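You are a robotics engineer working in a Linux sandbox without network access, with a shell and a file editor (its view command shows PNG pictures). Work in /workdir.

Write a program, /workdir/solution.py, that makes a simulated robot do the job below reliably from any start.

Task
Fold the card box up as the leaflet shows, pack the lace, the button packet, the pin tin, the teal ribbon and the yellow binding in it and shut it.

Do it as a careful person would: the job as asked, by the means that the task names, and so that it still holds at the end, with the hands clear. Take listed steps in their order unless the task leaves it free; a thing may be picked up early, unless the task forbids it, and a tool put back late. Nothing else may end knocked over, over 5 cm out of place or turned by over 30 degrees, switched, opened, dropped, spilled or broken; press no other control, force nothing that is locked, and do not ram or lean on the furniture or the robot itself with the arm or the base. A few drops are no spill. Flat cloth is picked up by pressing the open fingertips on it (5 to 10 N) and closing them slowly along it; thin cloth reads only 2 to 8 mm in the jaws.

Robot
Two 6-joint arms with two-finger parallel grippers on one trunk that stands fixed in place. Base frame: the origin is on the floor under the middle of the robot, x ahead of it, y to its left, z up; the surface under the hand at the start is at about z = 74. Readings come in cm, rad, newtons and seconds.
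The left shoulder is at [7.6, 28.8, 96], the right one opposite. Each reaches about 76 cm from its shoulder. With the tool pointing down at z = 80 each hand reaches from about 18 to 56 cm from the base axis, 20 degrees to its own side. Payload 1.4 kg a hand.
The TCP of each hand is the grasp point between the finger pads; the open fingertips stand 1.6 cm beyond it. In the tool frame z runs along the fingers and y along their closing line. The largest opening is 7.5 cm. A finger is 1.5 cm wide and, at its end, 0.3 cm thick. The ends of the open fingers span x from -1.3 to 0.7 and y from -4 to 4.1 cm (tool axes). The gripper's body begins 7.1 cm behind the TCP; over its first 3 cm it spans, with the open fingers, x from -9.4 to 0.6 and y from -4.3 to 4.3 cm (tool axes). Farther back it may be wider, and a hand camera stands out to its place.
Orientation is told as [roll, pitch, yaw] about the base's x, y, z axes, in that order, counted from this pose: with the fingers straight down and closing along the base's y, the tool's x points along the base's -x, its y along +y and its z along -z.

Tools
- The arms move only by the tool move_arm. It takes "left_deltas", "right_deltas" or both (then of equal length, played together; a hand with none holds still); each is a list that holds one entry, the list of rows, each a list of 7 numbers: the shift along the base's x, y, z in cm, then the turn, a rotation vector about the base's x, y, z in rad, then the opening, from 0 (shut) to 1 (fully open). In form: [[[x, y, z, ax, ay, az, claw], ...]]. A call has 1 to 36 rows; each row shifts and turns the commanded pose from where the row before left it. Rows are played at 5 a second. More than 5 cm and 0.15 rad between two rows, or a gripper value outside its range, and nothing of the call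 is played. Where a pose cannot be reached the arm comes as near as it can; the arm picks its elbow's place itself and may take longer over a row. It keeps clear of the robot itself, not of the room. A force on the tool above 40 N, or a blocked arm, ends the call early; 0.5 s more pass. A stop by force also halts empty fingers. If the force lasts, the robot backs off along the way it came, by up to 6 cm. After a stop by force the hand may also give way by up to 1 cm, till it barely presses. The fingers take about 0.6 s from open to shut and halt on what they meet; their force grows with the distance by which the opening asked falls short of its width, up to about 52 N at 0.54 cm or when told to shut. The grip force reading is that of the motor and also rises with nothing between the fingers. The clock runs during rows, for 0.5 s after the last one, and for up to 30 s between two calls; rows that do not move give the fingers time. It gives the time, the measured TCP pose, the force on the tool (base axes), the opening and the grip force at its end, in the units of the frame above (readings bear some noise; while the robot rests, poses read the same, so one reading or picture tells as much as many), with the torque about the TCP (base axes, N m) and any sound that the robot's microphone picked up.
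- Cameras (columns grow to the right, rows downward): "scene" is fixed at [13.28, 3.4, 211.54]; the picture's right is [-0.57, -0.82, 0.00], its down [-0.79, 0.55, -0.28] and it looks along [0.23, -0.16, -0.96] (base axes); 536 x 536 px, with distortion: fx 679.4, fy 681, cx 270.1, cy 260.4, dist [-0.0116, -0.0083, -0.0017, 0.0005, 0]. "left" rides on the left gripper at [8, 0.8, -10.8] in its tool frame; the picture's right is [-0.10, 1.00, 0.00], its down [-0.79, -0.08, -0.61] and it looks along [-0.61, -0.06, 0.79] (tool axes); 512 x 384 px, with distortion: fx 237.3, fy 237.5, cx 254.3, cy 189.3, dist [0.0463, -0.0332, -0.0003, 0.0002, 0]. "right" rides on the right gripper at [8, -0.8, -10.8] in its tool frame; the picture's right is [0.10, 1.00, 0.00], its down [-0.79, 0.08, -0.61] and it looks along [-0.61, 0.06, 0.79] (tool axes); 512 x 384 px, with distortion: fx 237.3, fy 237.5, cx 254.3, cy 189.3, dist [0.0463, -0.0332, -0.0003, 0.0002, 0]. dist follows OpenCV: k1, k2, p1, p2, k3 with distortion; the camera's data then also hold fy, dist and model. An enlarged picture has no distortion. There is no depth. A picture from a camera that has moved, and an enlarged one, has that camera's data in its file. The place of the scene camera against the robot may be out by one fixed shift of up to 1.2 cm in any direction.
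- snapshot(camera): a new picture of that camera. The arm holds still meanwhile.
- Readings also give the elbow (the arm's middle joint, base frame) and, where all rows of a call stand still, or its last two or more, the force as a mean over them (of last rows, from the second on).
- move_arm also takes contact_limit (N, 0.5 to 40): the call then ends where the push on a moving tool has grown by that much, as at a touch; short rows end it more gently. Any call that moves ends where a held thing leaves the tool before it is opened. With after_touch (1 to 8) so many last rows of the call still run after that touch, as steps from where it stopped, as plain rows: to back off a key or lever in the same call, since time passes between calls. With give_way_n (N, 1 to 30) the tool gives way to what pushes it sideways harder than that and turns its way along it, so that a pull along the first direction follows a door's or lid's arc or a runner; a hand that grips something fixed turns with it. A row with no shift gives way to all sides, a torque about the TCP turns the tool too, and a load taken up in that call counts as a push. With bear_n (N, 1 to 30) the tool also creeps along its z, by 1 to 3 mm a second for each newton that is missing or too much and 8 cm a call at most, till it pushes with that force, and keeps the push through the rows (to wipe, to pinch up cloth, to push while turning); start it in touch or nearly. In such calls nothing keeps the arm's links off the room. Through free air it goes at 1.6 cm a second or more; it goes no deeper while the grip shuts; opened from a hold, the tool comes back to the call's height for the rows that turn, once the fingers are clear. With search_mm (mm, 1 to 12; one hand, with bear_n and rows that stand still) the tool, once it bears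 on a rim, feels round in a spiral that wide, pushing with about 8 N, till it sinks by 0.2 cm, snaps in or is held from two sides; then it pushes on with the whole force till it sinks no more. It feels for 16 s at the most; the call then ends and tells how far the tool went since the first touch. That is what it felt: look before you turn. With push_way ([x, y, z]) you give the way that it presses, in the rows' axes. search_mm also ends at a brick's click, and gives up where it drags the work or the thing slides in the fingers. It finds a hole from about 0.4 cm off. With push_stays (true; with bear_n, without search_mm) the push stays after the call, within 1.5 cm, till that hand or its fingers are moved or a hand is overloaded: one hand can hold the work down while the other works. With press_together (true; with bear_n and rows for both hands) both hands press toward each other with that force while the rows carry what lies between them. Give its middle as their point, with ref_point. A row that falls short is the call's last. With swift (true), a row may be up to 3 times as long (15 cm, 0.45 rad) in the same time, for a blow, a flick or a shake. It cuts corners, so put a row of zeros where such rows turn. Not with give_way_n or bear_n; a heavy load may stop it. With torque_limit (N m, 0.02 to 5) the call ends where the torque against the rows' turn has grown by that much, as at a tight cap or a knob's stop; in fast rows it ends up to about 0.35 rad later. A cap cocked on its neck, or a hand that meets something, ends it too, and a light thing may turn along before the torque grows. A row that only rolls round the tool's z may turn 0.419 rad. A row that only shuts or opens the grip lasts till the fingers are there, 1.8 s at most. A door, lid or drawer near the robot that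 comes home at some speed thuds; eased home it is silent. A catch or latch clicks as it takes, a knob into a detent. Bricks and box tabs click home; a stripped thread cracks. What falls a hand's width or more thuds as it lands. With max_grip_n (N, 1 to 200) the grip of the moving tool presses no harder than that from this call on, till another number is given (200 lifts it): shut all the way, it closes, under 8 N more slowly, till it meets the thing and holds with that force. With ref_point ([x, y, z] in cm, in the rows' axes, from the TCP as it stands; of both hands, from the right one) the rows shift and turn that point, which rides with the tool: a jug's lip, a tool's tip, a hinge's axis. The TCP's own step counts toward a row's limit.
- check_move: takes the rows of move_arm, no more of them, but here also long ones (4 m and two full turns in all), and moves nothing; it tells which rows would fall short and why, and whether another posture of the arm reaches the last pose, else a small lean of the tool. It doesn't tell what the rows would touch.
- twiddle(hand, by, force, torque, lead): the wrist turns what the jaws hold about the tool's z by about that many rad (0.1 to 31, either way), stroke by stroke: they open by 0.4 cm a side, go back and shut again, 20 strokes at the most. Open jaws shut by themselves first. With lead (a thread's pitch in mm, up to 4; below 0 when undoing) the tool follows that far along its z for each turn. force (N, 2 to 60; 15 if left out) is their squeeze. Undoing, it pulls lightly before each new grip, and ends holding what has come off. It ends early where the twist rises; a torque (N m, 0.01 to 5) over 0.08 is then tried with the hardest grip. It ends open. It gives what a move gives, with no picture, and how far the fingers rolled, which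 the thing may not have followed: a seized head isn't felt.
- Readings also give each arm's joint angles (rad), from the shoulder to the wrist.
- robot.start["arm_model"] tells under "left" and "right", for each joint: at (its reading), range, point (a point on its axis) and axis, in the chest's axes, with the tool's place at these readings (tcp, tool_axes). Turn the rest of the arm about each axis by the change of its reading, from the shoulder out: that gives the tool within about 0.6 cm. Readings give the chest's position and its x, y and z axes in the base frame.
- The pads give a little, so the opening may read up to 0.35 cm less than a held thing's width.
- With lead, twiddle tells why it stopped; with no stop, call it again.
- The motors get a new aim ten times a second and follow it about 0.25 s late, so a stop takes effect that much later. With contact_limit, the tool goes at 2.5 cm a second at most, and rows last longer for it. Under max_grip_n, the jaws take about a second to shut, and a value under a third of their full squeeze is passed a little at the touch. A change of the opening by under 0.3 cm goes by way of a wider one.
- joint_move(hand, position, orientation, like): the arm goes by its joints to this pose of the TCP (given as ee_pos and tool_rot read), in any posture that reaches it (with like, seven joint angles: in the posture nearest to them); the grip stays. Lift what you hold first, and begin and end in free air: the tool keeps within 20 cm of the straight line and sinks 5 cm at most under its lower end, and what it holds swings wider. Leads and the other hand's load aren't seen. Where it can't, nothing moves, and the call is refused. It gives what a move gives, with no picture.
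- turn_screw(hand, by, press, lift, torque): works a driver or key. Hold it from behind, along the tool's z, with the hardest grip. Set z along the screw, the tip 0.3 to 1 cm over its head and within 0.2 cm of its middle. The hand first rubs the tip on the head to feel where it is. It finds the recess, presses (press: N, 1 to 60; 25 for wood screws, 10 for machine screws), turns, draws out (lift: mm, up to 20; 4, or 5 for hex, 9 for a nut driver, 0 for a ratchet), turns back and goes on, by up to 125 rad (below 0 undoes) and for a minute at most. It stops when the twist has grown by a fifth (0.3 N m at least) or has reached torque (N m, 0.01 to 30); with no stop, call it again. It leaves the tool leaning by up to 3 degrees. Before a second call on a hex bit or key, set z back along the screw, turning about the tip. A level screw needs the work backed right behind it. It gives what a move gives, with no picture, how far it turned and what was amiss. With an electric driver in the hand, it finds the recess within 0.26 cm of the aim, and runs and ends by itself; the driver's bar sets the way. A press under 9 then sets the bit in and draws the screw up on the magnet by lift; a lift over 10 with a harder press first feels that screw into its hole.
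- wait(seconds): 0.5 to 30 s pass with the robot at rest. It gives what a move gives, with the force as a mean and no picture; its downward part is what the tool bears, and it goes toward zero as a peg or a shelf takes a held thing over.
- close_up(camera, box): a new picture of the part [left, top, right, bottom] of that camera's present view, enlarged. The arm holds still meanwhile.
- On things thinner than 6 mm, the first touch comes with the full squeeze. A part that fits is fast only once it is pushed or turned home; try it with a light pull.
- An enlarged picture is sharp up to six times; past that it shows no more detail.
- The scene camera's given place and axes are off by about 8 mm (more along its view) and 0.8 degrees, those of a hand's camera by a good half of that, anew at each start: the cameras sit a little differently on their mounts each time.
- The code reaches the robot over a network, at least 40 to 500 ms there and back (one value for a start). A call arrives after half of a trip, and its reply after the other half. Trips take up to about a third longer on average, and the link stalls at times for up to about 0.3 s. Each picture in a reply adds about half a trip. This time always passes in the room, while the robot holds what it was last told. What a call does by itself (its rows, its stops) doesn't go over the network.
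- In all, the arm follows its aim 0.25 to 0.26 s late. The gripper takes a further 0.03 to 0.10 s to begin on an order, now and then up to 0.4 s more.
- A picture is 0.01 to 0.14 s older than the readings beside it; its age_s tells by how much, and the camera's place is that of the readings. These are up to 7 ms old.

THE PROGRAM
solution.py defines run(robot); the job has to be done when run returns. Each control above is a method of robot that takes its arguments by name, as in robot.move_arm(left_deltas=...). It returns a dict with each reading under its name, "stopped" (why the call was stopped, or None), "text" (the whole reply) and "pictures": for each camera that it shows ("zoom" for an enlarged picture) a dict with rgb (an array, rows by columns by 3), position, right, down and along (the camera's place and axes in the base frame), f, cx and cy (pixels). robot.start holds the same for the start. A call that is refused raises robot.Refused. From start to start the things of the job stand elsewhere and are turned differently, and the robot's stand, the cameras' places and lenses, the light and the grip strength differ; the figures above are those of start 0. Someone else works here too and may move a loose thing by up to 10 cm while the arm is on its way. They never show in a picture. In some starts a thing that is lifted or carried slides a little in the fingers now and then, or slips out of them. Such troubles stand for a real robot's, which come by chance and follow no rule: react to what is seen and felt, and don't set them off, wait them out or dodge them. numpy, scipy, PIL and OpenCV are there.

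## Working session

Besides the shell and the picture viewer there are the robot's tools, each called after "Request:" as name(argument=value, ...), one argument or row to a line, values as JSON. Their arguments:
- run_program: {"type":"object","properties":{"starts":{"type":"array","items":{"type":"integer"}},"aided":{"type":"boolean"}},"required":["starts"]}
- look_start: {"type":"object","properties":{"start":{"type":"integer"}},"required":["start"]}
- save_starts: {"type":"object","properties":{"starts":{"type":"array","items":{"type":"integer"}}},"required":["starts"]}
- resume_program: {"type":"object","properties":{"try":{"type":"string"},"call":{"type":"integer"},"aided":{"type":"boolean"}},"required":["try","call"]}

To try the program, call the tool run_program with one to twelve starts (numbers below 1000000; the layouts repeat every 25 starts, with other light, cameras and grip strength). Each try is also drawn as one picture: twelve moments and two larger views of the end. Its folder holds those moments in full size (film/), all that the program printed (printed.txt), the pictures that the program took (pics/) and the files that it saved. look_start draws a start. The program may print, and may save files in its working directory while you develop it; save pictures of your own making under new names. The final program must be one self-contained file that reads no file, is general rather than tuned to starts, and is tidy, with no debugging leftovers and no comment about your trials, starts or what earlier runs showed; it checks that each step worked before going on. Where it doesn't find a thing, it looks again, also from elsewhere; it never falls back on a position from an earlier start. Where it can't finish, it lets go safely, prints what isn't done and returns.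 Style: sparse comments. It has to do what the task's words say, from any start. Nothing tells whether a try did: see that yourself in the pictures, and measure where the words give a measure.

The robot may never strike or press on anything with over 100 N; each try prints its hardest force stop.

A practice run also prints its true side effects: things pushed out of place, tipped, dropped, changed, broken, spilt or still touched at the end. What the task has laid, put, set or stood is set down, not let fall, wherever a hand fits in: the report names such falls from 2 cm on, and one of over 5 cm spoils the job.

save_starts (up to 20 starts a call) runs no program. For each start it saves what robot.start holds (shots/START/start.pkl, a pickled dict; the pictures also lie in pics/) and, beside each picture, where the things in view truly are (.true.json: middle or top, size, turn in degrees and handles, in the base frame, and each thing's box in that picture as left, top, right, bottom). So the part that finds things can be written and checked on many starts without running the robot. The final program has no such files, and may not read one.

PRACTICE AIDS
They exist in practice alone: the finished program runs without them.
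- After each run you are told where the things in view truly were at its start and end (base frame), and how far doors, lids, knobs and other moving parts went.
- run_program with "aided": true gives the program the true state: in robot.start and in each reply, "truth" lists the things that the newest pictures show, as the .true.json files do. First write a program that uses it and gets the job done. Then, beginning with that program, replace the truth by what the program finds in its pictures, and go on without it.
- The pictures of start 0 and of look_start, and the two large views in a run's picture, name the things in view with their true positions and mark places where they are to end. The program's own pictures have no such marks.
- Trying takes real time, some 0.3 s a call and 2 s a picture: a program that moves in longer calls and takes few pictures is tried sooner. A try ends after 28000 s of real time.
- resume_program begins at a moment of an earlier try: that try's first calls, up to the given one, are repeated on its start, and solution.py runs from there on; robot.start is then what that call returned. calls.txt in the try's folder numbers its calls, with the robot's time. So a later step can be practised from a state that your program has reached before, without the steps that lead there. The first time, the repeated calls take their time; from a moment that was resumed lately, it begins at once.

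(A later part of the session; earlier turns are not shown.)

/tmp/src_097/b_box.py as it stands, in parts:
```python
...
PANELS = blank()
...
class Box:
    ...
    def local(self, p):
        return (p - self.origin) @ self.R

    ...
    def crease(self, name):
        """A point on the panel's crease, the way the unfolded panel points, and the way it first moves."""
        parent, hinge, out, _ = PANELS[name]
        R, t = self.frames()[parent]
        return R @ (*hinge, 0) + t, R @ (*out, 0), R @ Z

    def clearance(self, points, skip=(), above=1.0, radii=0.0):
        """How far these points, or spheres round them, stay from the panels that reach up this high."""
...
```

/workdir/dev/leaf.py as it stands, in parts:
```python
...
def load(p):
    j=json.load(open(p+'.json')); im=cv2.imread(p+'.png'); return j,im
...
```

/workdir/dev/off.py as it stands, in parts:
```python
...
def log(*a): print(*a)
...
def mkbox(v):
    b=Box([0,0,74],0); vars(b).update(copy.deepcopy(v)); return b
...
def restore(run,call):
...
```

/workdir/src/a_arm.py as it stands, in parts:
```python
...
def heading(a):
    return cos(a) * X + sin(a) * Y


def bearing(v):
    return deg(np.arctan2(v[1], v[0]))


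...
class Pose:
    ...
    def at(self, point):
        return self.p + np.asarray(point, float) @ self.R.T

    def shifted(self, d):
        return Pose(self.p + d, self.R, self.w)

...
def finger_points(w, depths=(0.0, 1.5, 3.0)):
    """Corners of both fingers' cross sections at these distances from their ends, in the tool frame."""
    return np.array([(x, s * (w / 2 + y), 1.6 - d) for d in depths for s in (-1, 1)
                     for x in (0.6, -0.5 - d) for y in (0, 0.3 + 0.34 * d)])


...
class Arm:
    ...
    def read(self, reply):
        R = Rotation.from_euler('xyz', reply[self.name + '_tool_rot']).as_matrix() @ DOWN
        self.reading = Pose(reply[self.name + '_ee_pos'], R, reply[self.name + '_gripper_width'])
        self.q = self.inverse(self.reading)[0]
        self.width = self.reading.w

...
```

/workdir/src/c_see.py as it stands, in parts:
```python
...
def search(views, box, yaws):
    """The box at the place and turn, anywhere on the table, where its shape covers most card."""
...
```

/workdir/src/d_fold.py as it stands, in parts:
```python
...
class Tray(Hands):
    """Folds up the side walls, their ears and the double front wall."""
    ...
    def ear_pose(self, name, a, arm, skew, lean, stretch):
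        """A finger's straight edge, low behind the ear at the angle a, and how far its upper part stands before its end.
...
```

View /workdir/runs/108_start41/film.png

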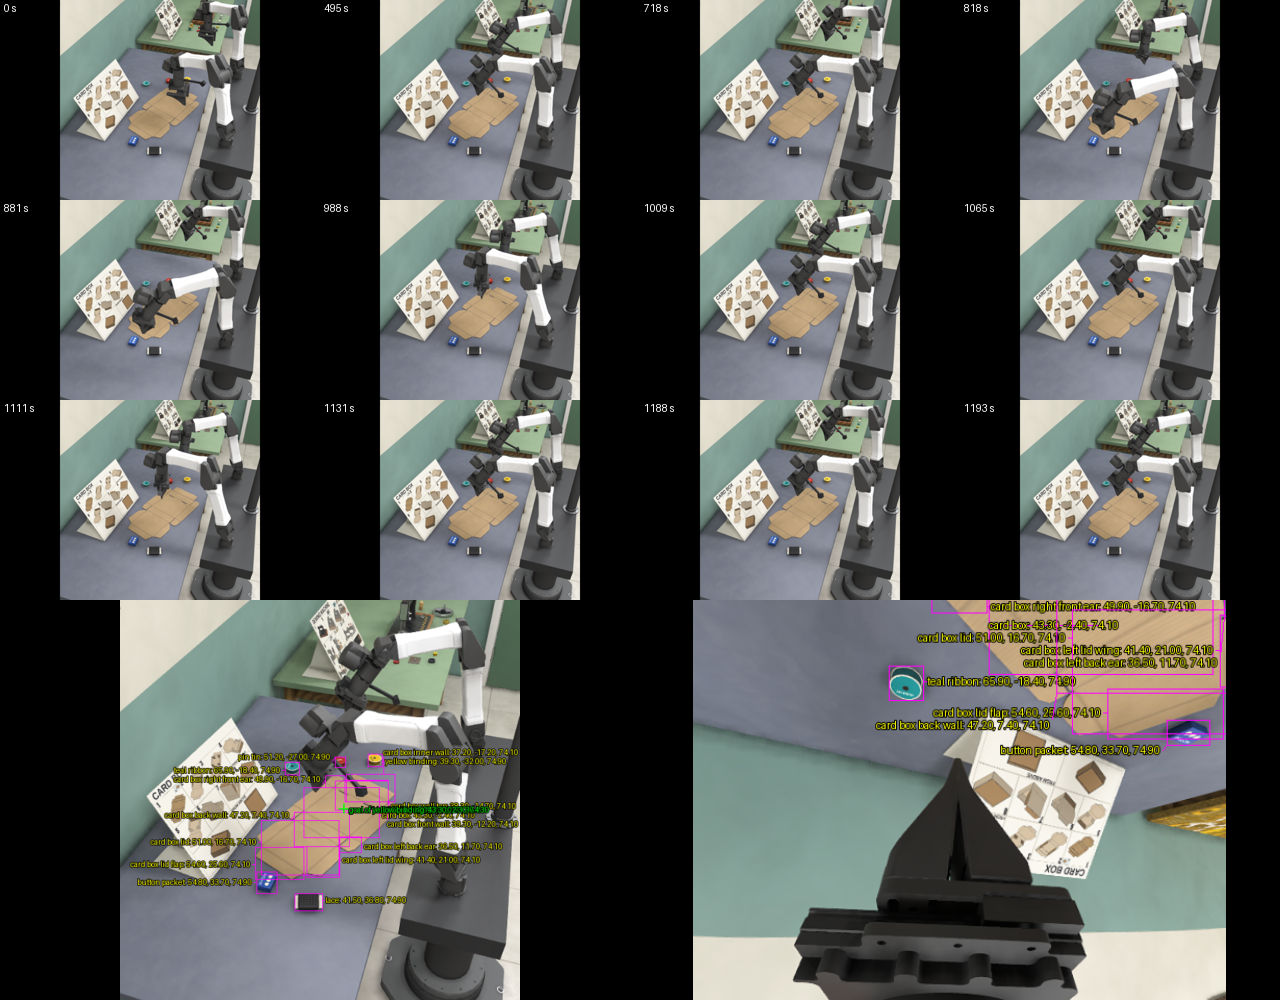

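```bash
cd /workdir && grep -n '^==' runs/108_start39/log.txt | cut -c1-130 | sed -n 3,12p; cat > /tmp/t.py <<'E'
import sys; sys.path.insert(0,'/workdir/dev')
from off import *
cases=[]
for d in sorted(glob.glob('runs/108*')):
    marks=re.findall(r'== (.*) \| call (\d+)',open(d+'/log.txt').read())
    txt=open(d+'/log.txt').read().split('\n== ')
    for k,((a,call),(b,_)) in enumerate(zip(marks,marks[1:])):
        if b.startswith('fold_ear'):
            seg=txt[k+1]; m=re.search(r'pair (\w+) \[(-?\d+), (\d+), (\d+)\]',seg)
            if m: cases.append((d[5:],int(call),b[9:],m[1],tuple(map(int,m.groups()[1:])),'40 N' in seg))
for run,call,name,hand,plan,bad in cases:
    place=restore(run,call); t=Tray(place); box=place.box; arm=getattr(place.rig,hand)
    start=box.angle[name]-20
    if start>=20: continue
    S=pickle.load(open('runs/%s/state%d.pkl'%(run,call),'rb')); tb=mkbox(S['true']); tb.origin=box.origin; tb.yaw=box.yaw
    p0=t.ear_pose(name,start,arm,*plan)[0]; normal=box.crease(name)[2]; p=p0.shifted(-4.6*max(0,normal[2])*heading(bearing(normal)))
    wall=name.split()[0]+' wall'
    def cl(b,only): 
        pts=np.vstack([p.shifted(h*Z).at(np.vstack([finger_points(p.w,np.arange(0,8,0.35))])) for h in np.arange(0,5,0.5)])
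        return b.clearance(pts,[n for n in PANELS if n!=only])
    print(run,name,hand[0],plan,'BAD' if bad else '   ','wall %.0f/%.0f ear %.0f/%.0f'%(box.angle[wall],tb.angle[wall],box.angle[name],tb.angle[name]),'clear wall %.1f/%.1f ear %.1f/%.1f'%(cl(box,wall),cl(tb,wall),cl(box,name),cl(tb,name)),box.local(p.at([(0,2.5,1.6),(0,-2.5,1.6)])).ravel().round(1))
E
python3 /tmp/t.py | sort -k2,4
```

```text
18:== slid | call 76 t106 cpu10 (39.4 -7.6 -1) 
36:== calibrated | call 128 t201 cpu23 (39.4 -7.6 -1) 
64:== wall far wall | call 180 t303 cpu29 (39.4 -7.6 -1) nW1? fW85? fF-15? fB-15? fw1
88:== wall near wall | call 230 t403 cpu42 (39.8 -7.6 -2) nW88? fW85? nF-35 fF-15? nB-35 fB-15? nw1 fw1?
96:== fold_ear far back ear | call 257 t460 cpu45 (40.9 -8.5 -10) nW88? fW68? nF-35 fF-11? nB-35 fB66? nw1 fw1?
99:== move box | call 270 t479 cpu46 (39.3 -7.3 1) nW88? fW68? nF-35 fF-11? nB-35 fB65? nw1 fw1
104:== fold_ear far back ear | call 286 t513 cpu48 (39.3 -7.3 1) nW88? fW69? nF-35 fF-11? nB-35 fB88? nw1 fw1
109:== stand_wall far wall | call 301 t545 cpu51 (39.3 -7.3 1) nW88? fW85? nF-35 fF-11? nB-35 fB88? nw1 fw1
117:== fold_ear near back ear | call 328 t598 cpu54 (39.3 -7.3 1) nW83? fW85? nF-35 fF-11? nB90 fB88? nw1 fw1
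130:== fold_ear near front ear | call 361 t662 cpu57 (41.8 -4.2 25) nW79 fW85? nF-24 fF-11? nB90 fB88 nw1 fw1
108_start26 far back ear l (75, 5, 15)     wall 86/85 ear -18/-16 clear wall 3.7/3.6 ear 1.4/1.5 [ 9.8 14.7  1.  12.8 10.8  1.8]
108_start28 far back ear l (75, 5, 15)     wall 86/85 ear -18/-18 clear wall 3.7/3.7 ear 1.4/1.4 [ 9.9 14.7  1.  12.8 10.8  1.8]
108_start29 far back ear l (75, 5, 15)     wall 86/84 ear -12/-12 clear wall 3.7/3.6 ear 1.4/1.3 [ 9.2 14.7  1.  12.5 11.1  1.8]
108_start30 far back ear l (75, 5, 15)     wall 86/86 ear -18/-18 clear wall 3.7/3.7 ear 1.4/1.4 [ 9.9 14.7  1.  12.9 10.8  1.8]
108_start32 far back ear l (75, 5, 15)     wall 87/86 ear -21/-21 clear wall 3.7/3.6 ear 1.4/1.3 [10.1 14.8  1.  12.9 10.7  1.8]
108_start33 far back ear l (75, 5, 15)     wall 86/85 ear -12/-11 clear wall 3.7/3.6 ear 1.4/1.4 [ 9.2 14.7  1.  12.5 11.1  1.8]
108_start34 far back ear l (75, 5, 15)     wall 87/85 ear -18/-18 clear wall 3.7/3.6 ear 1.4/1.3 [ 9.8 14.8  1.  12.8 10.9  1.8]
108_start35 far back ear l (75, 5, 15)     wall 75/75 ear -13/-12 clear wall 3.7/3.7 ear 1.5/1.4 [10.2 14.8  1.  13.5 11.1  1.8]
108_start36 far back ear l (75, 5, 15)     wall 88/86 ear -21/-20 clear wall 3.7/3.6 ear 1.4/1.3 [10.1 14.7  1.  12.8 10.7  1.8]
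108_start39 far back ear l (75, 5, 15)     wall 86/85 ear -16/-15 clear wall 3.7/3.6 ear 1.4/1.4 [ 9.7 14.8  1.  12.8 10.9  1.8]
108_start42 far back ear l (75, 5, 15)     wall 86/84 ear -14/-13 clear wall 3.7/3.6 ear 1.4/1.4 [ 9.5 14.7  1.  12.7 11.   1.8]
108_start26 far front ear r (-75, 0, 15)     wall 75/74 ear -15/-16 clear wall 3.7/3.7 ear 1.2/1.2 [ 13.9 -11.2   2.   10.8 -15.    1.1]
108_start28 far front ear r (-75, 12, 15)     wall 78/76 ear -16/-18 clear wall 3.6/3.4 ear 1.4/1.1 [ 13.1 -11.3   1.2   9.9 -15.1   1.2]
108_start29 far front ear r (-75, 12, 15)     wall 76/75 ear -13/-12 clear wall 3.6/3.5 ear 1.4/1.3 [ 13.  -11.4   1.2   9.6 -15.1   1.1]
108_start30 far front ear r (-75, 12, 15)     wall 78/76 ear -18/-18 clear wall 3.6/3.4 ear 1.4/1.2 [ 13.2 -11.2   1.2  10.2 -15.1   1.2]
108_start32 far front ear r (-75, 12, 15)     wall 78/76 ear -20/-19 clear wall 3.5/3.4 ear 1.4/1.3 [ 13.3 -11.1   1.2  10.4 -15.2   1.2]
108_start33 far front ear r (75, 12, 15)     wall 76/75 ear -11/-11 clear wall 0.6/0.6 ear 1.2/1.1 [  7.6 -11.9   0.9  12.4 -10.5   1.2]
108_start34 far front ear r (-75, 5, 0)     wall 77/75 ear -17/-17 clear wall 3.6/3.5 ear 1.4/1.2 [ 13.  -11.1   1.2   9.9 -15.    1.6]
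108_start35 far front ear r (75, 12, 15)     wall 73/73 ear -12/-12 clear wall 0.6/0.6 ear 1.2/1.2 [  7.9 -11.9   0.9  12.7 -10.5   1.2]
108_start36 far front ear r (75, 12, 15)     wall 79/77 ear -20/-19 clear wall 0.3/0.2 ear 1.2/1.0 [  8.  -12.3   1.   12.6 -10.3   1.2]
108_start39 far front ear r (-75, 5, 15)     wall 85/85 ear -12/-11 clear wall 3.7/3.7 ear 1.4/1.5 [ 12.7 -11.3   1.7   9.4 -14.9   1. ]
108_start42 far front ear r (75, 12, 15)     wall 74/72 ear -13/-13 clear wall 0.6/0.5 ear 1.2/1.1 [  7.9 -12.    0.9  12.7 -10.5   1.2]
108_start26 near back ear l (75, 12, 15)     wall 83/80 ear -9/-9 clear wall 1.9/1.7 ear 1.4/1.2 [ -7.   12.1   2.6 -11.6  10.7   1.2]
108_start28 near back ear l (75, 12, 15)     wall 86/85 ear -23/-21 clear wall 1.7/1.6 ear 1.3/1.3 [ -7.8  12.6   2.4 -11.9  10.1   1.2]
108_start29 near back ear l (75, 12, 15)     wall 81/78 ear -1/-7 clear wall 2.0/1.8 ear 1.4/0.8 [ -6.6  11.6   2.9 -11.3  10.9   1.2]
108_start30 near back ear l (75, 12, 15)     wall 87/84 ear -23/-19 clear wall 1.7/1.4 ear 1.3/1.2 [ -7.7  12.6   2.4 -11.8  10.1   1.2]
108_start32 near back ear l (75, 12, 15)     wall 88/85 ear -22/-21 clear wall 1.7/1.6 ear 1.3/1.2 [ -7.6  12.6   2.4 -11.8  10.2   1.2]
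108_start33 near back ear l (75, 12, 15)     wall 70/70 ear -31/-33 clear wall 1.6/1.5 ear 1.5/1.3 [ -9.7  12.8   2.2 -13.5   9.8   1.2]
108_start33 near back ear l (75, 12, 15)     wall 88/88 ear -0/-33 clear wall 2.0/2.0 ear 1.3/0.0 [ -6.1  11.6   2.9 -10.7  10.9   1.2]
108_start34 near back ear l (75, 5, 15)     wall 85/82 ear -14/-11 clear wall 1.7/1.4 ear 1.3/1.3 [ -7.   12.2   2.1 -11.6  10.5   1.2]
108_start35 near back ear l (75, 12, 15)     wall 88/86 ear -27/-26 clear wall 1.6/1.5 ear 1.3/1.2 [ -7.9  12.7   2.3 -11.9  10.    1.2]
108_start36 near back ear l (75, 12, 15)     wall 90/86 ear -24/-22 clear wall 1.7/1.4 ear 1.3/1.2 [ -7.6  12.7   2.3 -11.7  10.1   1.2]
108_start39 near back ear l (75, 5, 0)     wall 91/88 ear -37/-35 clear wall 0.3/0.0 ear 1.3/1.2 [ -8.4  12.8   1.6 -12.1   9.5   1.2]
108_start42 near back ear l (75, 12, 15)     wall 90/87 ear -31/-30 clear wall 1.5/1.3 ear 1.3/1.2 [ -8.1  12.8   2.3 -11.9   9.8   1.2]
108_start26 near front ear r (75, 12, 15)     wall 44/44 ear -3/-4 clear wall 2.9/2.9 ear 1.5/1.5 [ -9.7 -11.8   3.4 -14.1 -11.    1.2]
108_start26 near front ear r (75, 12, 15) BAD wall 71/68 ear -8/-9 clear wall 0.3/0.2 ear 0.8/0.7 [ -6.6  -5.6   3.3 -11.1  -6.    1.2]
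108_start28 near front ear r (75, 12, 15)     wall 75/73 ear -13/-14 clear wall 0.8/0.6 ear 1.2/1.1 [ -6.7  -5.4   3.2 -11.3  -6.    1.2]
108_start29 near front ear r (75, 5, 15)     wall 82/79 ear -6/-6 clear wall 1.5/1.2 ear 1.5/1.2 [ -6.7  -4.8   2.8 -11.4  -5.8   1.2]
108_start30 near front ear r (75, 12, 15)     wall 77/74 ear -15/-13 clear wall 1.1/0.9 ear 1.5/1.3 [ -6.9  -5.3   3.1 -11.4  -6.    1.2]
108_start32 near front ear r (75, 12, 15)     wall 80/76 ear -19/-18 clear wall 1.3/1.0 ear 1.5/1.3 [ -6.8  -5.3   3.1 -11.3  -6.    1.2]
108_start33 near front ear r (75, 12, 15)     wall 78/77 ear -34/-33 clear wall 1.3/1.3 ear 1.7/1.8 [ -8.   -4.6   2.8 -12.6  -5.6   1.2]
108_start34 near front ear r (75, 12, 15)     wall 74/71 ear -12/-11 clear wall 1.3/1.1 ear 1.6/1.4 [ -7.4  -5.1   3.1 -11.9  -6.1   1.2]
108_start35 near front ear r (75, 5, 15)     wall 79/76 ear -28/-26 clear wall 1.2/1.4 ear 1.7/1.7 [ -8.1  -4.2   2.6 -12.7  -5.2   1.2]
108_start36 near front ear r (75, 5, 15)     wall 80/77 ear -21/-19 clear wall 1.6/1.8 ear 1.7/1.5 [ -7.5  -4.6   2.7 -12.2  -5.5   1.2]
108_start39 near front ear r (75, 12, 15)     wall 92/88 ear -28/-26 clear wall 1.3/1.6 ear 1.7/1.5 [ -6.7  -4.9   2.9 -11.3  -5.8   1.2]
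108_start39 near front ear r (75, 12, 15) BAD wall 86/83 ear 1/-35 clear wall 0.4/0.1 ear 0.7/0.0 [-5.5 -5.2  3.2 -9.9 -6.1  1.2]
108_start42 near front ear r (75, 12, 15)     wall 85/81 ear -33/-30 clear wall 1.3/1.6 ear 1.6/1.5 [ -7.3  -4.7   2.9 -11.9  -5.7   1.2]
```

```bash
cd /workdir && wc -l src/*.py && cat src/d_fold.py
```

```text
   414 src/a_arm.py
   108 src/b_box.py
   346 src/c_see.py
   157 src/c_work.py
   455 src/d_fold.py
   194 src/e_lid.py
   200 src/f_pack.py
   140 src/g_job.py
    97 src/z_dev.py
  2111 total


SIDES = ('near wall', 'far wall')
HOLD_FORCE = 24.0
LIFT_GAP, LIFT_ROLL = 3.5, -12.0


class Crease:
    """A crease that lies on the table, seen along it: x runs inward from it, z up. The edge to be lifted lies
    `reach` outside it, or, where that is negative, on the other side."""

    def __init__(self, box, name, along, camera, lean, reach, lead=15):
        point, out, _ = box.crease(name)
        self.out, self.reach = out * np.sign(reach), abs(reach)
        self.axis = np.cross(self.out, Z)
        self.point, self.camera, self.lean, self.lead = point + along * self.axis, camera, lean, lead

    def at(self, x, z):
        return self.point - x * self.out + z * Z

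    def axes(self, roll):
        """Fingers closing across the crease; a positive roll lifts the outer one."""
        side = bearing(self.camera * self.axis) - self.camera * np.clip(self.lean / 2, -6, 6)
        return turn(self.axis, roll) @ attitude(side, side, self.lean)

    def tip(self, outer, w):
        R = self.axes(0)
        return lowest(R, outer * np.sign(R[:, 1] @ self.out) * w / 2)

    def pose(self, outer, x, z, roll, w):
        return Pose.placing(self.tip(outer, w), self.at(x, z), self.axes(roll), w)

    def force(self, a, push, moment):
        """A push along the panel at the angle a, and what it takes to give this moment."""
        return (moment / self.reach * (Z * cos(a) - self.out * sin(a))) - push * (self.out * cos(a) + Z * sin(a))

    def on_edge(self, a, push=0.0, moment=0.0, under=0.0):
        """The outer pad pressed on the edge of the panel at the angle a: pose, fingertip and force."""
        pose = self.pose(1, -self.reach * cos(a), self.reach * sin(a) - 0.15 - under, LIFT_ROLL + 0.7 * max(0, a - 8), OPEN)
        return pose, self.tip(1, OPEN), self.force(a, push, moment)

    def arc(self, a, under=0.0):
        """The outer finger behind the panel at the angle a."""
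        r = self.reach - np.interp(a, [25, 45, 75, 110, 140], [0, 0.4, 1.3, 1.4, 0.9])
        r -= max(0, self.reach - 5) * np.interp(a, [0, 60], [0, 0.22])
        x, z = -r * cos(a) - 0.15 * sin(a), max(-0.15 - under, r * sin(a) - np.interp(a, [25, 45, 75], [0.7 + under, 0.7, 0]))
        drop = np.interp(a, [22, 45, 62, 90], [0, 0.7, 0.6, 0]) * (self.reach < 5)
        w = np.interp(a, [20, 60], [OPEN, LIFT_GAP])
        moment = np.interp(a, [0, 12, 30, 60, 135], [0, 19, 18, 19, 22]) * self.reach / (self.reach - 0.5)
        push = np.interp(a, [25, 35, 45, 60, 80], [38, 32, 24, 13, 0] if self.reach < 5 else [38, 27, 16, 0, 0]) / self.reach
        return (self.pose(1, x + 0.25 * drop, z - drop, np.interp(a, [50, 110, 140, 170], [-self.lead, 0, 0, -10]), w), self.tip(1, w),
                self.force(a, push, moment))

    def pressed(self, a, force):
        pose, tip, _ = self.arc(a)
        return pose, tip, force * (Z * cos(a + 10) - self.out * sin(a + 10))


class Hands:
    """Ways of holding and moving the box, as it was last seen."""

    def __init__(self, place):
        self.place, self.rig, self.box = place, place.rig, place.box

    def pins(self, spots, force=HOLD_FORCE, worth=lambda spot: 0, states=()):
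        """Ways for an arm to pin the card down with its shut fingers, clear of the box in these states too: merit and step."""
        def ways(arm):
            for spot in [p for p in spots if p[0] > self.place.edge + 2]:
                home = bearing(arm.foot - spot)
                for camera, (toward, lean) in itertools.product((-70, -35, 0, 35, 70), [(0, 0), *itertools.product((-90, -45, 0, 45), (14, 28))]):
                    R = attitude(home + arm.sign * camera, home - arm.sign * toward, lean)
                    step = Pose.placing(lowest(R), spot, R), lowest(R), -force * Z
                    if arm.ease(step) > 1 and (room := min(box.clearance(hand_points(step[0])) for box in (self.box, *states))) > 1.3:
                        centres, radii = (a[12:] for a in arm.bulk(step[0]))
                        room = min(room, *(box.clearance(centres, radii=radii) for box in (self.box, *states[-1:])))
                        if room > 0.3:
                            yield worth(spot) + min(room, 3) - lean / 15 - abs(camera) / 100, step
        return ways

    def grips(self, wall, places):
        """Ways for an arm to take a standing wall between its fingers: merit and step."""
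        def ways(arm):
            for v, camera, lean in itertools.product(places, (-1, 1), (-24, -12, 0, 12, 24)):
                c = Crease(self.box, wall, 0, camera, lean, 4.8)
                c.point = c.point + self.box.R @ (0, v, 0)
                pose = c.pose(0, 0, 2.4, 0, max(3.5, 1.4 + 9.6 * cos(self.box.angle[wall])))
                if arm.slack(pose) > 1 and self.box.clearance(hand_points(pose), [wall]) > 0.7:
                    yield -abs(lean) / 25, (pose, 0 * Z, 0 * Z)
        return ways

    def pair(self, works, helps, line=None):
        """The best of the works (merit, arm, key steps, plan), with one of the ways for the other hand to help."""
        best, holds, rated, retries = None, {}, [], self.place.retries
        random = np.random.default_rng(retries)
        for merit, arm, steps, plan in works:
            slack = min(map(arm.ease, steps))
            if slack > 0.2:
                rated.append((merit + min(4, slack) / 2 - 4 * max(0, 1 - slack) + 0.4 * retries * random.normal(), arm, steps, plan))
        for merit, arm, steps, plan in sorted(rated, key=lambda w: -w[0])[:30]:
            holder = self.rig.other(arm)
            if holder not in holds:
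                holds[holder] = [(m + min(holder.slack(step[0]), 4) / 2 + 0.2 * retries * random.normal(), step[0], holder.sweep([step])) for m, step in helps(holder)]
            swept = arm.sweep(steps)
            for m, pose, bulk in holds[holder]:
                total = merit + m - (0 if line is None else ((pose.p - steps[0][0].p) @ line) ** 2 / 6)
                if (best is None or total > best[0]) and (room := gap(swept, bulk)) > 0.5:
                    total -= max(0, 4 + retries - room) + 2 * max(0, 3 + retries / 2 - room)
                    if best is None or total > best[0]:
                        best = total, arm, plan, pose, room
        if best is None:
            raise Trouble('the hands cannot both reach the box')
        log('pair', best[1].name, [x for x in best[2] if not isinstance(x, Arm)] if isinstance(best[2], tuple) and len(best[2]) > 2 else '', 'hold', self.box.local(best[3].p), best[3].R[:, 2], 'room %.1f merit %.1f' % (best[4], best[0]))
        return best[1:4]

    def take(self, arm, grip):
        self.rig.travel(arm, grip.shifted(4 * Z), TABLE + 7)
        self.rig.go(arm, grip, step=2)
        self.rig.settle(arm, grip, 1)
        self.rig.squeeze(arm, 15)
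        trace(arm, 0 * Z, 'took')
        arm.holding = True

    def release(self, arm):
        self.rig.send(arm, [arm.order(arm.pose.opened(4))], snap=True, hold=1)
        self.rig.let_up(arm, 5)

    def pin(self, arm, pose, force=HOLD_FORCE, brace=0.0):
        point = lowest(pose.R)
        self.rig.travel(arm, pose.shifted(2 * Z), max(TABLE + 8, self.rig.safe * (arm is self.rig.left)), 0)
        pose = self.rig.touch(arm, pose, point)
        self.rig.send(arm, [arm.pushing(pose, point, -force * Z + k * brace) for k in (0, 1)], step=0.8, swing=0.05)
        trace(arm, point, 'pin')
        arm.holding = True

    def plan_fold(self, name, reach, lead, places, pins, keys):
        works = []
        for arm, along, camera, lean in itertools.product(self.rig.arms, places, (-1, 1), (-20, -10, 10, 20, 30)):
            c = Crease(self.box, name, along, camera, lean, reach, lead)
            works.append((-abs(lean - 8) / 12, arm, keys(c), (along, camera, lean, reach, lead)))
        return self.pair(works, pins, c.axis)

    def slide(self, goal):
        """Presses a fingertip of each hand on the flat blank and slides it to where the goal lies."""
        rig, box = self.rig, self.box
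        shift, swing = goal.origin - box.origin, goal.yaw - box.yaw
        shift, swing = shift * min(1.3, 1 + 2.5 / norm(shift)), swing + np.clip(0.6 * swing, -7, 7)  # the fingers slip a little
        way = [Box(box.origin + t * shift, box.yaw + t * swing) for t in np.linspace(0, 1, int(max(norm(shift) / 2, abs(swing) / 5)) + 2)]
        paths = {}
        for arm, v in ((rig.left, 21), (rig.right, -6)):
            ways = []
            for u, lean in itertools.product((-6, -3, 0, 3, 6), (0, 12, 24)):
                home = bearing(arm.foot - box.at(u, v))
                R = attitude(home, home, lean)
                poses = [Pose.placing(lowest(R), b.at(u, v, THICK), turn(Z, b.yaw - box.yaw) @ R) for b in way]
                inside = min(poses[0].p[0], poses[-1].p[0]) - self.place.edge
                ease = min(arm.ease((pose, lowest(R), 4 * unit(shift) - 6 * Z)) for pose in (poses[0], poses[-1]))
                ways.append((min(4, inside - 2, ease, 4 * box.clearance(hand_points(poses[0])) - 2) - lean / 20 - abs(u) / 10, poses))
            paths[arm] = max(ways, key=lambda w: w[0])[1]
        for arm, poses in paths.items():
            rig.travel(arm, poses[0].shifted(2 * Z), rig.safe)
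            arm.holding = True
            level = rig.touch(arm, poses[0], lowest(poses[0].R)).p - poses[0].p
            paths[arm] = [pose.shifted(level) for pose in poses]
        pull = {arm: 3.5 * (poses[-1].p - poses[0].p) / max(2, norm(poses[-1].p - poses[0].p)) for arm, poses in paths.items()}
        rig.play({arm: [arm.pushing(poses[0], lowest(poses[0].R), -6 * Z)] +
                  [arm.pushing(pose, lowest(pose.R), pull[arm] - 6 * Z) for pose in poses] for arm, poses in paths.items()}, step=1.0, swing=0.06)
        for arm, poses in paths.items():
            log('slid', arm.pose.p - poses[-1].p)
        rig.play({arm: [arm.pushing(arm.pose, lowest(arm.pose.R), -4 * Z), arm.order(arm.pose.shifted(0.5 * Z)), arm.order(arm.pose.shifted(4 * Z))]
                  for arm in paths}, step=1.0, swing=0.06)
        rig.left.holding = rig.right.holding = False

    def drag(self, goal):
        """Takes the box by a side wall and draws it to where the goal lies."""
        box, arm, options = self.box, self.rig.right, []
        way = [Box(box.origin + t * (goal.origin - box.origin), box.yaw + t * (goal.yaw - box.yaw)) for t in np.linspace(0, 1, 6)]
        for wall in [wall for wall in SIDES if box.angle[wall] > 55]:
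            for merit, (grip, _, _) in self.grips(wall, (-2, 0, 2))(arm):
                poses = [Pose(b.at(*box.local(grip.p)), b.R @ box.R.T @ grip.R) for b in way]
                room = min([1.0] + [item.distance(hand_points(grip)) for item in self.place.items.values()])
                options.append((merit + min(3, *map(arm.slack, poses)) + 3 * room, grip, poses))
        if not options:
            raise Trouble('the box is out of reach')
        _, grip, poses = max(options, key=lambda o: o[0])
        self.take(arm, grip)
        self.rig.go(arm, *poses, step=1.5, swing=0.08)
        self.rig.settle(arm, poses[-1], 1)
        self.release(arm)

    def set_up(self, arm, pose, hold, force=HOLD_FORCE, brace=0.0):
        """Brings the working hand over its place and pins the card with the other."""
        self.rig.travel(arm, pose.shifted(6 * Z), self.rig.safe)
        self.pin(self.rig.other(arm), hold, force, brace)

    def loosen(self, name, spots, walls, to=32, places=(-5, 0, 5)):
        """Pins a flat panel and tips the rest up by a standing wall, so that the panel's edge stays off the table."""
        rig, box = self.rig, self.box
        hinge, out, _ = box.crease(name)
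        hinge, out = vec(*hinge[:2], TABLE), heading(bearing(out))

        def tipped(pose, a):
            S = turn(np.cross(Z, out), a)
            return Pose.placing(Z, hinge + S @ (pose.at(Z) - hinge), pose.R), Z, S @ Z * 2.5 * (a > 0)
        works = [(merit, arm, [tipped(grip, a) for a in (0, to / 2, to)], grip) for arm, wall in itertools.product(rig.arms, walls)
                 for merit, (grip, _, _) in self.grips(wall, places)(arm) if (hinge - grip.p) @ out > 11]
        arm, grip, hold = self.pair(works, self.pins([box.at(u, v, THICK) for u, v in spots], 20))
        self.set_up(arm, grip, hold, 20)
        self.take(arm, grip)
        grip = arm.pose
        rig.send(arm, [arm.pushing(*tipped(grip, a)) for a in np.linspace(0, to, 6)], step=2, swing=0.08)
        trace(arm, 0 * Z, 'tipped')
        rig.go(arm, *[tipped(grip, a)[0] for a in np.linspace(to, 1, 5)], step=2, swing=0.08)
        self.release(arm)
        rig.let_up(rig.other(arm), 7)


class Tray(Hands):
    """Folds up the side walls, their ears and the double front wall."""

    def find_level(self, arm, c, pose, tip, height):
        """Brings the finger down on the table beside the panel, and sets the crease's height by it."""
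        start = pose.shifted(1.3 * c.out)
        self.rig.travel(arm, start.shifted(2 * Z), TABLE + height)
        c.point = c.point + Z * (self.rig.touch(arm, start, tip).at(tip)[2] - start.at(tip)[2] + 0.08)
        trace(arm, tip, 'touch')

    def lever(self, arm, c, moment, to, under=0.0, push=8.0):
        """Presses the outer pad on the edge and takes it up till the crease gives; False if the edge slips off."""
        rig, (edge, tip, _) = self.rig, c.on_edge(0, under=under)
        if under:
            rig.travel(arm, edge.shifted(1.3 * c.out + 3 * Z), TABLE + 3)
            rig.go(arm, edge.shifted(1.3 * c.out), step=1.0)
        else:
            self.find_level(arm, c, edge, tip, 3)
            edge = c.on_edge(0)[0]
        forces = ((0, 0), (push, 0)) if under else ((0, 4), (push, 4), (push + 1, 3), (push + 1, 2), (push, 1.2))
        rig.send(arm, [arm.pushing(edge, tip, -f * c.out - down * Z) for f, down in forces], step=0.8, swing=0.05, hold=1)
        trace(arm, tip, 'slide')
        found = (arm.pose.at(tip) - edge.at(tip)) @ c.out
        held = abs(found) < 2.2
        if held:
            c.point = c.point + found * c.out
        for angles in np.linspace(0, to, 12).reshape(4, 3):
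            if held:
                rig.send(arm, [arm.pushing(*c.on_edge(a, push, moment * min(1, a / 15), under)) for a in angles], step=1.0, swing=0.06)
                trace(arm, tip, 'up')
                held = norm(arm.pose.at(tip) - c.on_edge(angles[-1], under=under)[0].at(tip)) < 2.5
        return held

    def bend(self, arm, c, start, to, under=0.0, press=0.0):
        """Gets the outer pad under the panel's edge, pushes it over to the angle, and lets it back gently."""
        rig, (first, tip, _) = self.rig, c.arc(0, under)
        if under:
            rig.travel(arm, first.shifted(1.3 * c.out + 3 * Z), TABLE + 3)
            rig.go(arm, first.shifted(1.3 * c.out), step=1.0)
        else:
            self.find_level(arm, c, first, tip, 3)
        first = c.arc(0, under)[0]
        if start < 18:
            rig.send(arm, [arm.pushing(first, tip, -f * c.out - (0 if under else 2) * Z) for f in (1, 34 / c.reach)], step=0.8, swing=0.05, hold=1)
            trace(arm, tip, 'slide')
            found = (arm.pose.at(tip) - first.at(tip)) @ c.out + 0.25
            if c.reach < 5 and abs(found) < 1.5:
                c.point = c.point + (max(found, -0.3) if start > 11 else found) * c.out
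            rig.send(arm, [arm.pushing(*c.arc(a, under)) for a in (10, 14, 18, 22, 26, 30, 35)], step=1.0, swing=0.06)
        else:
            rig.send(arm, [arm.order(first), arm.order(c.arc(25, under)[0]), arm.pushing(*c.arc(42, under))], step=1.0, swing=0.06)
        trace(arm, tip, 'lifted')
        if not rig.follow(arm, [c.arc(a, under) for a in (42, 50, 60, 72, 87, 103, 120) if a < to - 3] + [c.arc(to)] * 2):
            return rig.let_up(arm, 2)
        if press:
            off = arm.pose.p - c.arc(to)[0].p
            for f in np.linspace(8, press, 4):
                pose, tip, force = c.pressed(135 + 1.3 * (f - 6), f)
                rig.bear(arm, pose.shifted(off), tip, force)
                trace(arm, tip, 'press')
        rig.go(arm, *[c.arc(a)[0] for a in np.linspace(to - 5, 0.7 * to - 30, 5)], step=1.2)
        rig.let_up(arm, 4)

    def loosen_far_wall(self, under):
        box = self.box
        arm, plan, hold = self.plan_fold('far wall', -23.1, 0, (-4, 0, 4), self.pins([box.at(10.8, v, THICK) for v in (-4, 0, 4)]),
                                         lambda c: [c.on_edge(0, -2), c.on_edge(0, 8), c.on_edge(16, 8, 40), c.on_edge(32, 8, 40)])
        c = Crease(box, 'far wall', *plan)
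        self.set_up(arm, c.on_edge(0)[0], hold, brace=4 * c.out)
        held = self.lever(arm, c, 40, 32, under)
        if held:
            self.rig.send(arm, [arm.pushing(*c.on_edge(*step, under)) for step in ((19, 8, 20), (5, 5, 0), (4, -2, 0))], step=1.5, swing=0.08)
        self.rig.let_up(arm, 2)
        self.rig.let_up(self.rig.other(arm), 7)
        return held

    def fold_side(self, name, under=0.0, to=135, press=20):
        box, s = self.box, -1 if name.startswith('near') else 1
        pivot = max(self.place.edge, box.at(-12, 0)[0]) if s > 0 else box.at(9.15, 0)[0]
        pins = self.pins([box.at(s * u, v, THICK) for u in (-6, -4, -2, 0) for v in (-5, 0, 5)], HOLD_FORCE,
                         lambda spot: min(4.5, abs(spot[0] - pivot)), [box.changed({name: a - box.angle[name]}) for a in (60, 90, 120, 155)])
        arm, plan, hold = self.plan_fold(name, 4.8, 14, (-5, 0, 5), pins, lambda c: [
            (c.arc(0)[0].shifted(1.3 * c.out), Z, 0 * Z), *(c.arc(a) for a in (10, 50, 90, to)), c.pressed(155, press)])
        c = Crease(box, name, *plan)
        self.set_up(arm, c.arc(0)[0], hold, brace=3 * c.out)
        self.bend(arm, c, box.angle[name], to, under, press)

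    def ear_pose(self, name, a, arm, skew, lean, stretch):
        """A finger's straight edge, low behind the ear at the angle a, and how far its upper part stands before its end.
        Pushed high up, the ear would lean the wall in and dig into the card below."""
        hinge, out, normal = self.box.crease(name)
        normal = heading(bearing(normal))
        n, home, w = normal * cos(a) - out * sin(a), bearing(arm.foot - hinge), 5.0 * (skew != 0)
        middle = wrap(bearing(normal - out) + skew - home)
        R = attitude(home + np.clip(middle + wrap(bearing(n) - bearing(normal - out)), -108, 108), bearing(-n), lean)
        R = turn(np.cross(Z, heading(home)), stretch * np.interp(abs(a - 25), [12, 45], [0, 1])) @ R
        side = -np.sign(skew)
        pusher = finger_points(1, [0])[:, 1] * side >= 0
        end, rise = R @ (0, side * w / 2, 1.6), np.interp(a, [45, 80], [0, 1.4])
        low, high = (finger_points(w, [0]) @ R.T)[pusher] - end, finger_section(R, 3.4 - rise, w)[pusher] - end
        touching = np.vstack([low, high])
        weights = np.exp(touching @ n / 0.15)
        at = hinge - normal * np.interp(a, [60, 135], [0, 1.2]) + 3.8 * (out * cos(a) + normal * sin(a)) - n * THICK / 2 - weights @ touching / weights.sum()
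        rise = max(rise, -0.3 - (finger_points(w, [0]) @ R.T - end)[:, 2].min())
        return Pose(vec(*at[:2], TABLE + 1.2 + rise) - end, R, w), (high @ n).max() - (low @ n).max()

    def ear_works(self, name, arms, angles):
        works, starting = [], angles[0] < 20
        for plan in itertools.product(arms, (0, -75, 75) if starting else (0,), (0, 5, 12), (0, 15)):
            poses, overhangs = zip(*[self.ear_pose(name, a, *plan) for a in angles])
            if not starting or (max(overhangs[1:3]) < 0.1 and all(self.box.clearance(hand_points(p), [name]) > 0.35 for p in poses[1:])):
                works.append((-plan[2] / 20 - max(overhangs[1:]) - 5 * starting * max(-0.2, *overhangs[1:3]), plan[0], [(p, Z, 0 * Z) for p in poses], plan))
        return works

    def push_ear(self, name, arm, plan, start, to):
        poses, normal = [self.ear_pose(name, a, *plan)[0] for a in np.linspace(start, to, 10)], self.box.crease(name)[2]
        overhang = 4.6 * max(0, normal[2]) * (start < 20)
        self.rig.travel(arm, poses[0].shifted(-overhang * heading(bearing(normal))), TABLE + 6.5)
        self.rig.go(arm, *poses, step=1.8)
        self.rig.settle(arm, poses[-1], 1)
        trace(arm, vec(0, 0, 1.6), 'ear')
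        back = [self.ear_pose(name, a, *plan)[0] for a in np.linspace(to, 0.5 * to, 4)]
        self.rig.go(arm, *back, back[-1].shifted(4 * Z), step=2.0)

    def fold_ear(self, name):
        """A back ear is folded further, since the back wall would jam under one that points outward."""
        rig, box = self.rig, self.box
        start, behind, to = box.angle[name] - 20, *((1, 158) if 'front' in name else (-1, 170))
        pins = self.pins([box.at(u, behind * v, THICK) for u in (-4, 0, 4) for v in (4, 6)], 15)
        if start < 20:
            arm, plan, hold = self.pair(self.ear_works(name, rig.arms, (start, 13, 35, 70, 100)), pins)
            self.set_up(arm, self.ear_pose(name, start, *plan)[0], hold, 15)
            self.push_ear(name, arm, plan, start, 100)
            rig.let_up(rig.other(arm), 7)
            start = 25
        arm, plan, hold = self.pair(self.ear_works(name, rig.arms, (start, 70, 110, to)), pins)
        self.set_up(arm, self.ear_pose(name, start, *plan)[0], hold, 15)
        self.push_ear(name, arm, plan, start, to)
        rig.let_up(rig.other(arm), 7)

    def back_pins(self, force=HOLD_FORCE):
        return self.pins([self.box.at(u, v, THICK) for u in (-4, -2, 0, 2, 4) for v in (3, 5, 7)], force)

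    def stand_wall(self, name):
        """Pushes a side wall upright from outside; the friction in its crease keeps it there."""
        works = []
        for arm, v, camera, lean in itertools.product(self.rig.arms, (-4.5, -2), (-1, 1), (-24, -12, 0, 12, 24)):
            c = Crease(self.box, name, 0, camera, lean, 4.8)
            c.point = c.point + self.box.R @ (0, v, 0)
            poses = [c.pose(1, x, z, -5, 3.5) for x, z in ((-1.6 - 4.8 * max(0.25, cos(self.box.angle[name])), 3.4), (0.1, 3.4), (-0.9, 3.4), (-1.3, 7))]
            if self.box.clearance(hand_points(poses[0]), [name]) > 0.5:
                works.append((-abs(lean) / 30 - v / 5, arm, [(pose, Z, 0 * Z) for pose in poses], (c, poses)))
        arm, (c, poses), hold = self.pair(works, self.back_pins(15))
        self.set_up(arm, poses[0], hold, 15)
        self.rig.travel(arm, poses[0], TABLE + 6.5)
        self.rig.send(arm, [arm.pushing(poses[1], c.tip(1, 3.5), -3 * c.out)], step=1.0)
        trace(arm, c.tip(1, 3.5), 'stand')
        self.rig.go(arm, *poses[2:], step=2.0)

    def wall(self, name):
        box = self.box
        under = 1.0 * (min(box.at(-13.95, v)[0] for v in (-5, 5)) < self.place.edge - 0.5)
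        s, opposite = (-1, 'far wall') if name == 'near wall' else (1, 'near wall')
        if box.angle[name] < 15 and not (under and s < 0):
            if box.angle[opposite] > 55:
                self.loosen(name, [(10.7 * s, v) for v in (-4, 0, 4)], [opposite])
            elif not self.loosen_far_wall(under):
                return
        self.fold_side(name, under * (s < 0))

    def raise_front(self, name):
        box = self.box
        if box.angle[name] < 15:
            self.loosen(name, [(u, -10) for u in (-2, 0, 2)], SIDES, 36)
        arm, plan, hold = self.plan_fold(name, 10, 38, (-1.5, 1.5), self.back_pins(), lambda c: [c.arc(a) for a in (0, 30, 60, 95)])
        c = Crease(box, name, *plan)
        self.set_up(arm, c.arc(0)[0], hold, brace=2 * c.out)
        self.bend(arm, c, box.angle[name], 95)

    def roll_front(self, name):
        """Rolls the inner wall over the ears, squeezes both walls together, and presses them home."""
        rig, box, arm = self.rig, self.box, self.rig.right
        c, front = Crease(box, name, 5.0, 1, 0, 10), box.angle[name]

        def inner(x, z, w, roll, inward=0, down=0):
            return c.pose(-1, x, z, roll, w), c.tip(-1, w), -inward * c.out - down * Z

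        def outer(a, w, roll, r=3.9, off=0.15, push=5):
            return c.pose(1, -r * cos(a) - off * sin(a), r * sin(a) - off * cos(a), roll, w), c.tip(1, w), push * (Z * cos(a) - c.out * sin(a))
        if box.angle['inner'] < 60:
            way = [inner(*step)[0] for step in ((-8.6, 5.2, 4, -25), (-5.5, 6.6, 4, -25), (-2.5, 8.4, 4, -18), (-0.4, 9.1, 5, -10))]
            roll = [inner(*step) for step in ((1.3, 9.0, 6, -8, 3.8, 2.2), (2.7, 7.9, 6, -8, 2.3, 4), (3.5, 6.3, 6, -8, 0.3, 5),
                                              (3.6, 4.8, 6, -8, -0.5, 6), (3.5, 3.3, 6, -4, -1, 7), (3.2, 2.4, 4.8, -2, -1, 5))]
        else:
            way = [outer(front, OPEN, -35, r, 1.1)[0] for r in (7.5, 3.9)]
            roll = [outer(*step) for step in ((front + 8, OPEN, -35), (front / 2 + 48, 6, -38), (90, 4.8, -40), (92, 4.2, -40), (92, 3.8, -22), (92, 3.5, 0))]
            roll += [inner(3.2, 3.0, 3.5, 10, 3, 3), inner(2.9, 2.3, 3.2, 8, 1, 3)]
        roll += [inner(2.6, 1.9, 3.2, 0, -1, 3), inner(1.8, 1.5, 2.2, 0, 0, 1)]
        _, _, hold = self.pair([(0, arm, [(way[0], Z, 0 * Z), *roll[::2]], None)], self.back_pins())
        self.set_up(arm, way[0].shifted(3 * Z), hold)
        rig.travel(arm, way[0], TABLE + 9)
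        rig.go(arm, *way)
        if rig.follow(arm, roll, limit=18) and arm.width < 3.8:
            rig.go(arm, c.pose(0, 0.35, 1.6, 0, 0), hold=4, max_grip_n=200)
            trace(arm, 1.6 * Z, 'squeeze')
            if arm.width < 2.2:
                self.press_tabs(arm)
        rig.send(arm, [arm.sent.opened(min(OPEN, arm.width + 1.7))], hold=2, snap=True)
        rig.let_up(arm, 7)

    def free_tabs(self, arm, width):
        """Lifts a little in a hard grip, where the double wall's width shows that the tabs have caught on the floor."""
        for force in (3, 7):
            if arm.width > width:
                self.rig.bear(arm, arm.pose.opened(0), 1.6 * Z, force * Z, hold=2)
                trace(arm, 1.6 * Z, 'eased')
        self.rig.send(arm, [arm.sent], hold=3, max_grip_n=9)

    def press_tabs(self, arm):
        """With the double wall in its fingers, the hand leans its body on the wall's top till the tabs click."""
        rig, tip, body = self.rig, 1.6 * Z, vec(-9.4, 0, -6.9)
        wanted = rig.clicks + 2 - self.place.tabs
        self.free_tabs(arm, 1.0)
        held = arm.pose
        leaned = [Pose.placing(tip, vec(*held.at(tip)[:2], TABLE + z), turn(self.box.R @ Y, lean) @ held.R) for z, lean in ((0.7, 0), (1.2, 12), (1.2, 20), (1.2, 24))]
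        for _ in range(3):
            if rig.clicks < wanted:
                rig.bear(arm, leaned[0], tip, -8 * Z, hold=1)
                trace(arm, tip, 'low')
                rig.go(arm, arm.pose.opened(0), hold=4, max_grip_n=200)
                trace(arm, tip, 'again')
                self.free_tabs(arm, 0.9)
                rig.go(arm, *leaned[1:], step=1, swing=0.06)
                for force in (6, 12, 18, 24, 30, 34):
                    if rig.clicks >= wanted or not rig.bear(arm, leaned[-1], body, -force * Z):
                        break
                    trace(arm, body, 'push %d' % force)
                rig.go(arm, leaned[-1], step=1.5)
        self.place.tabs = 2 + rig.clicks - wanted
```

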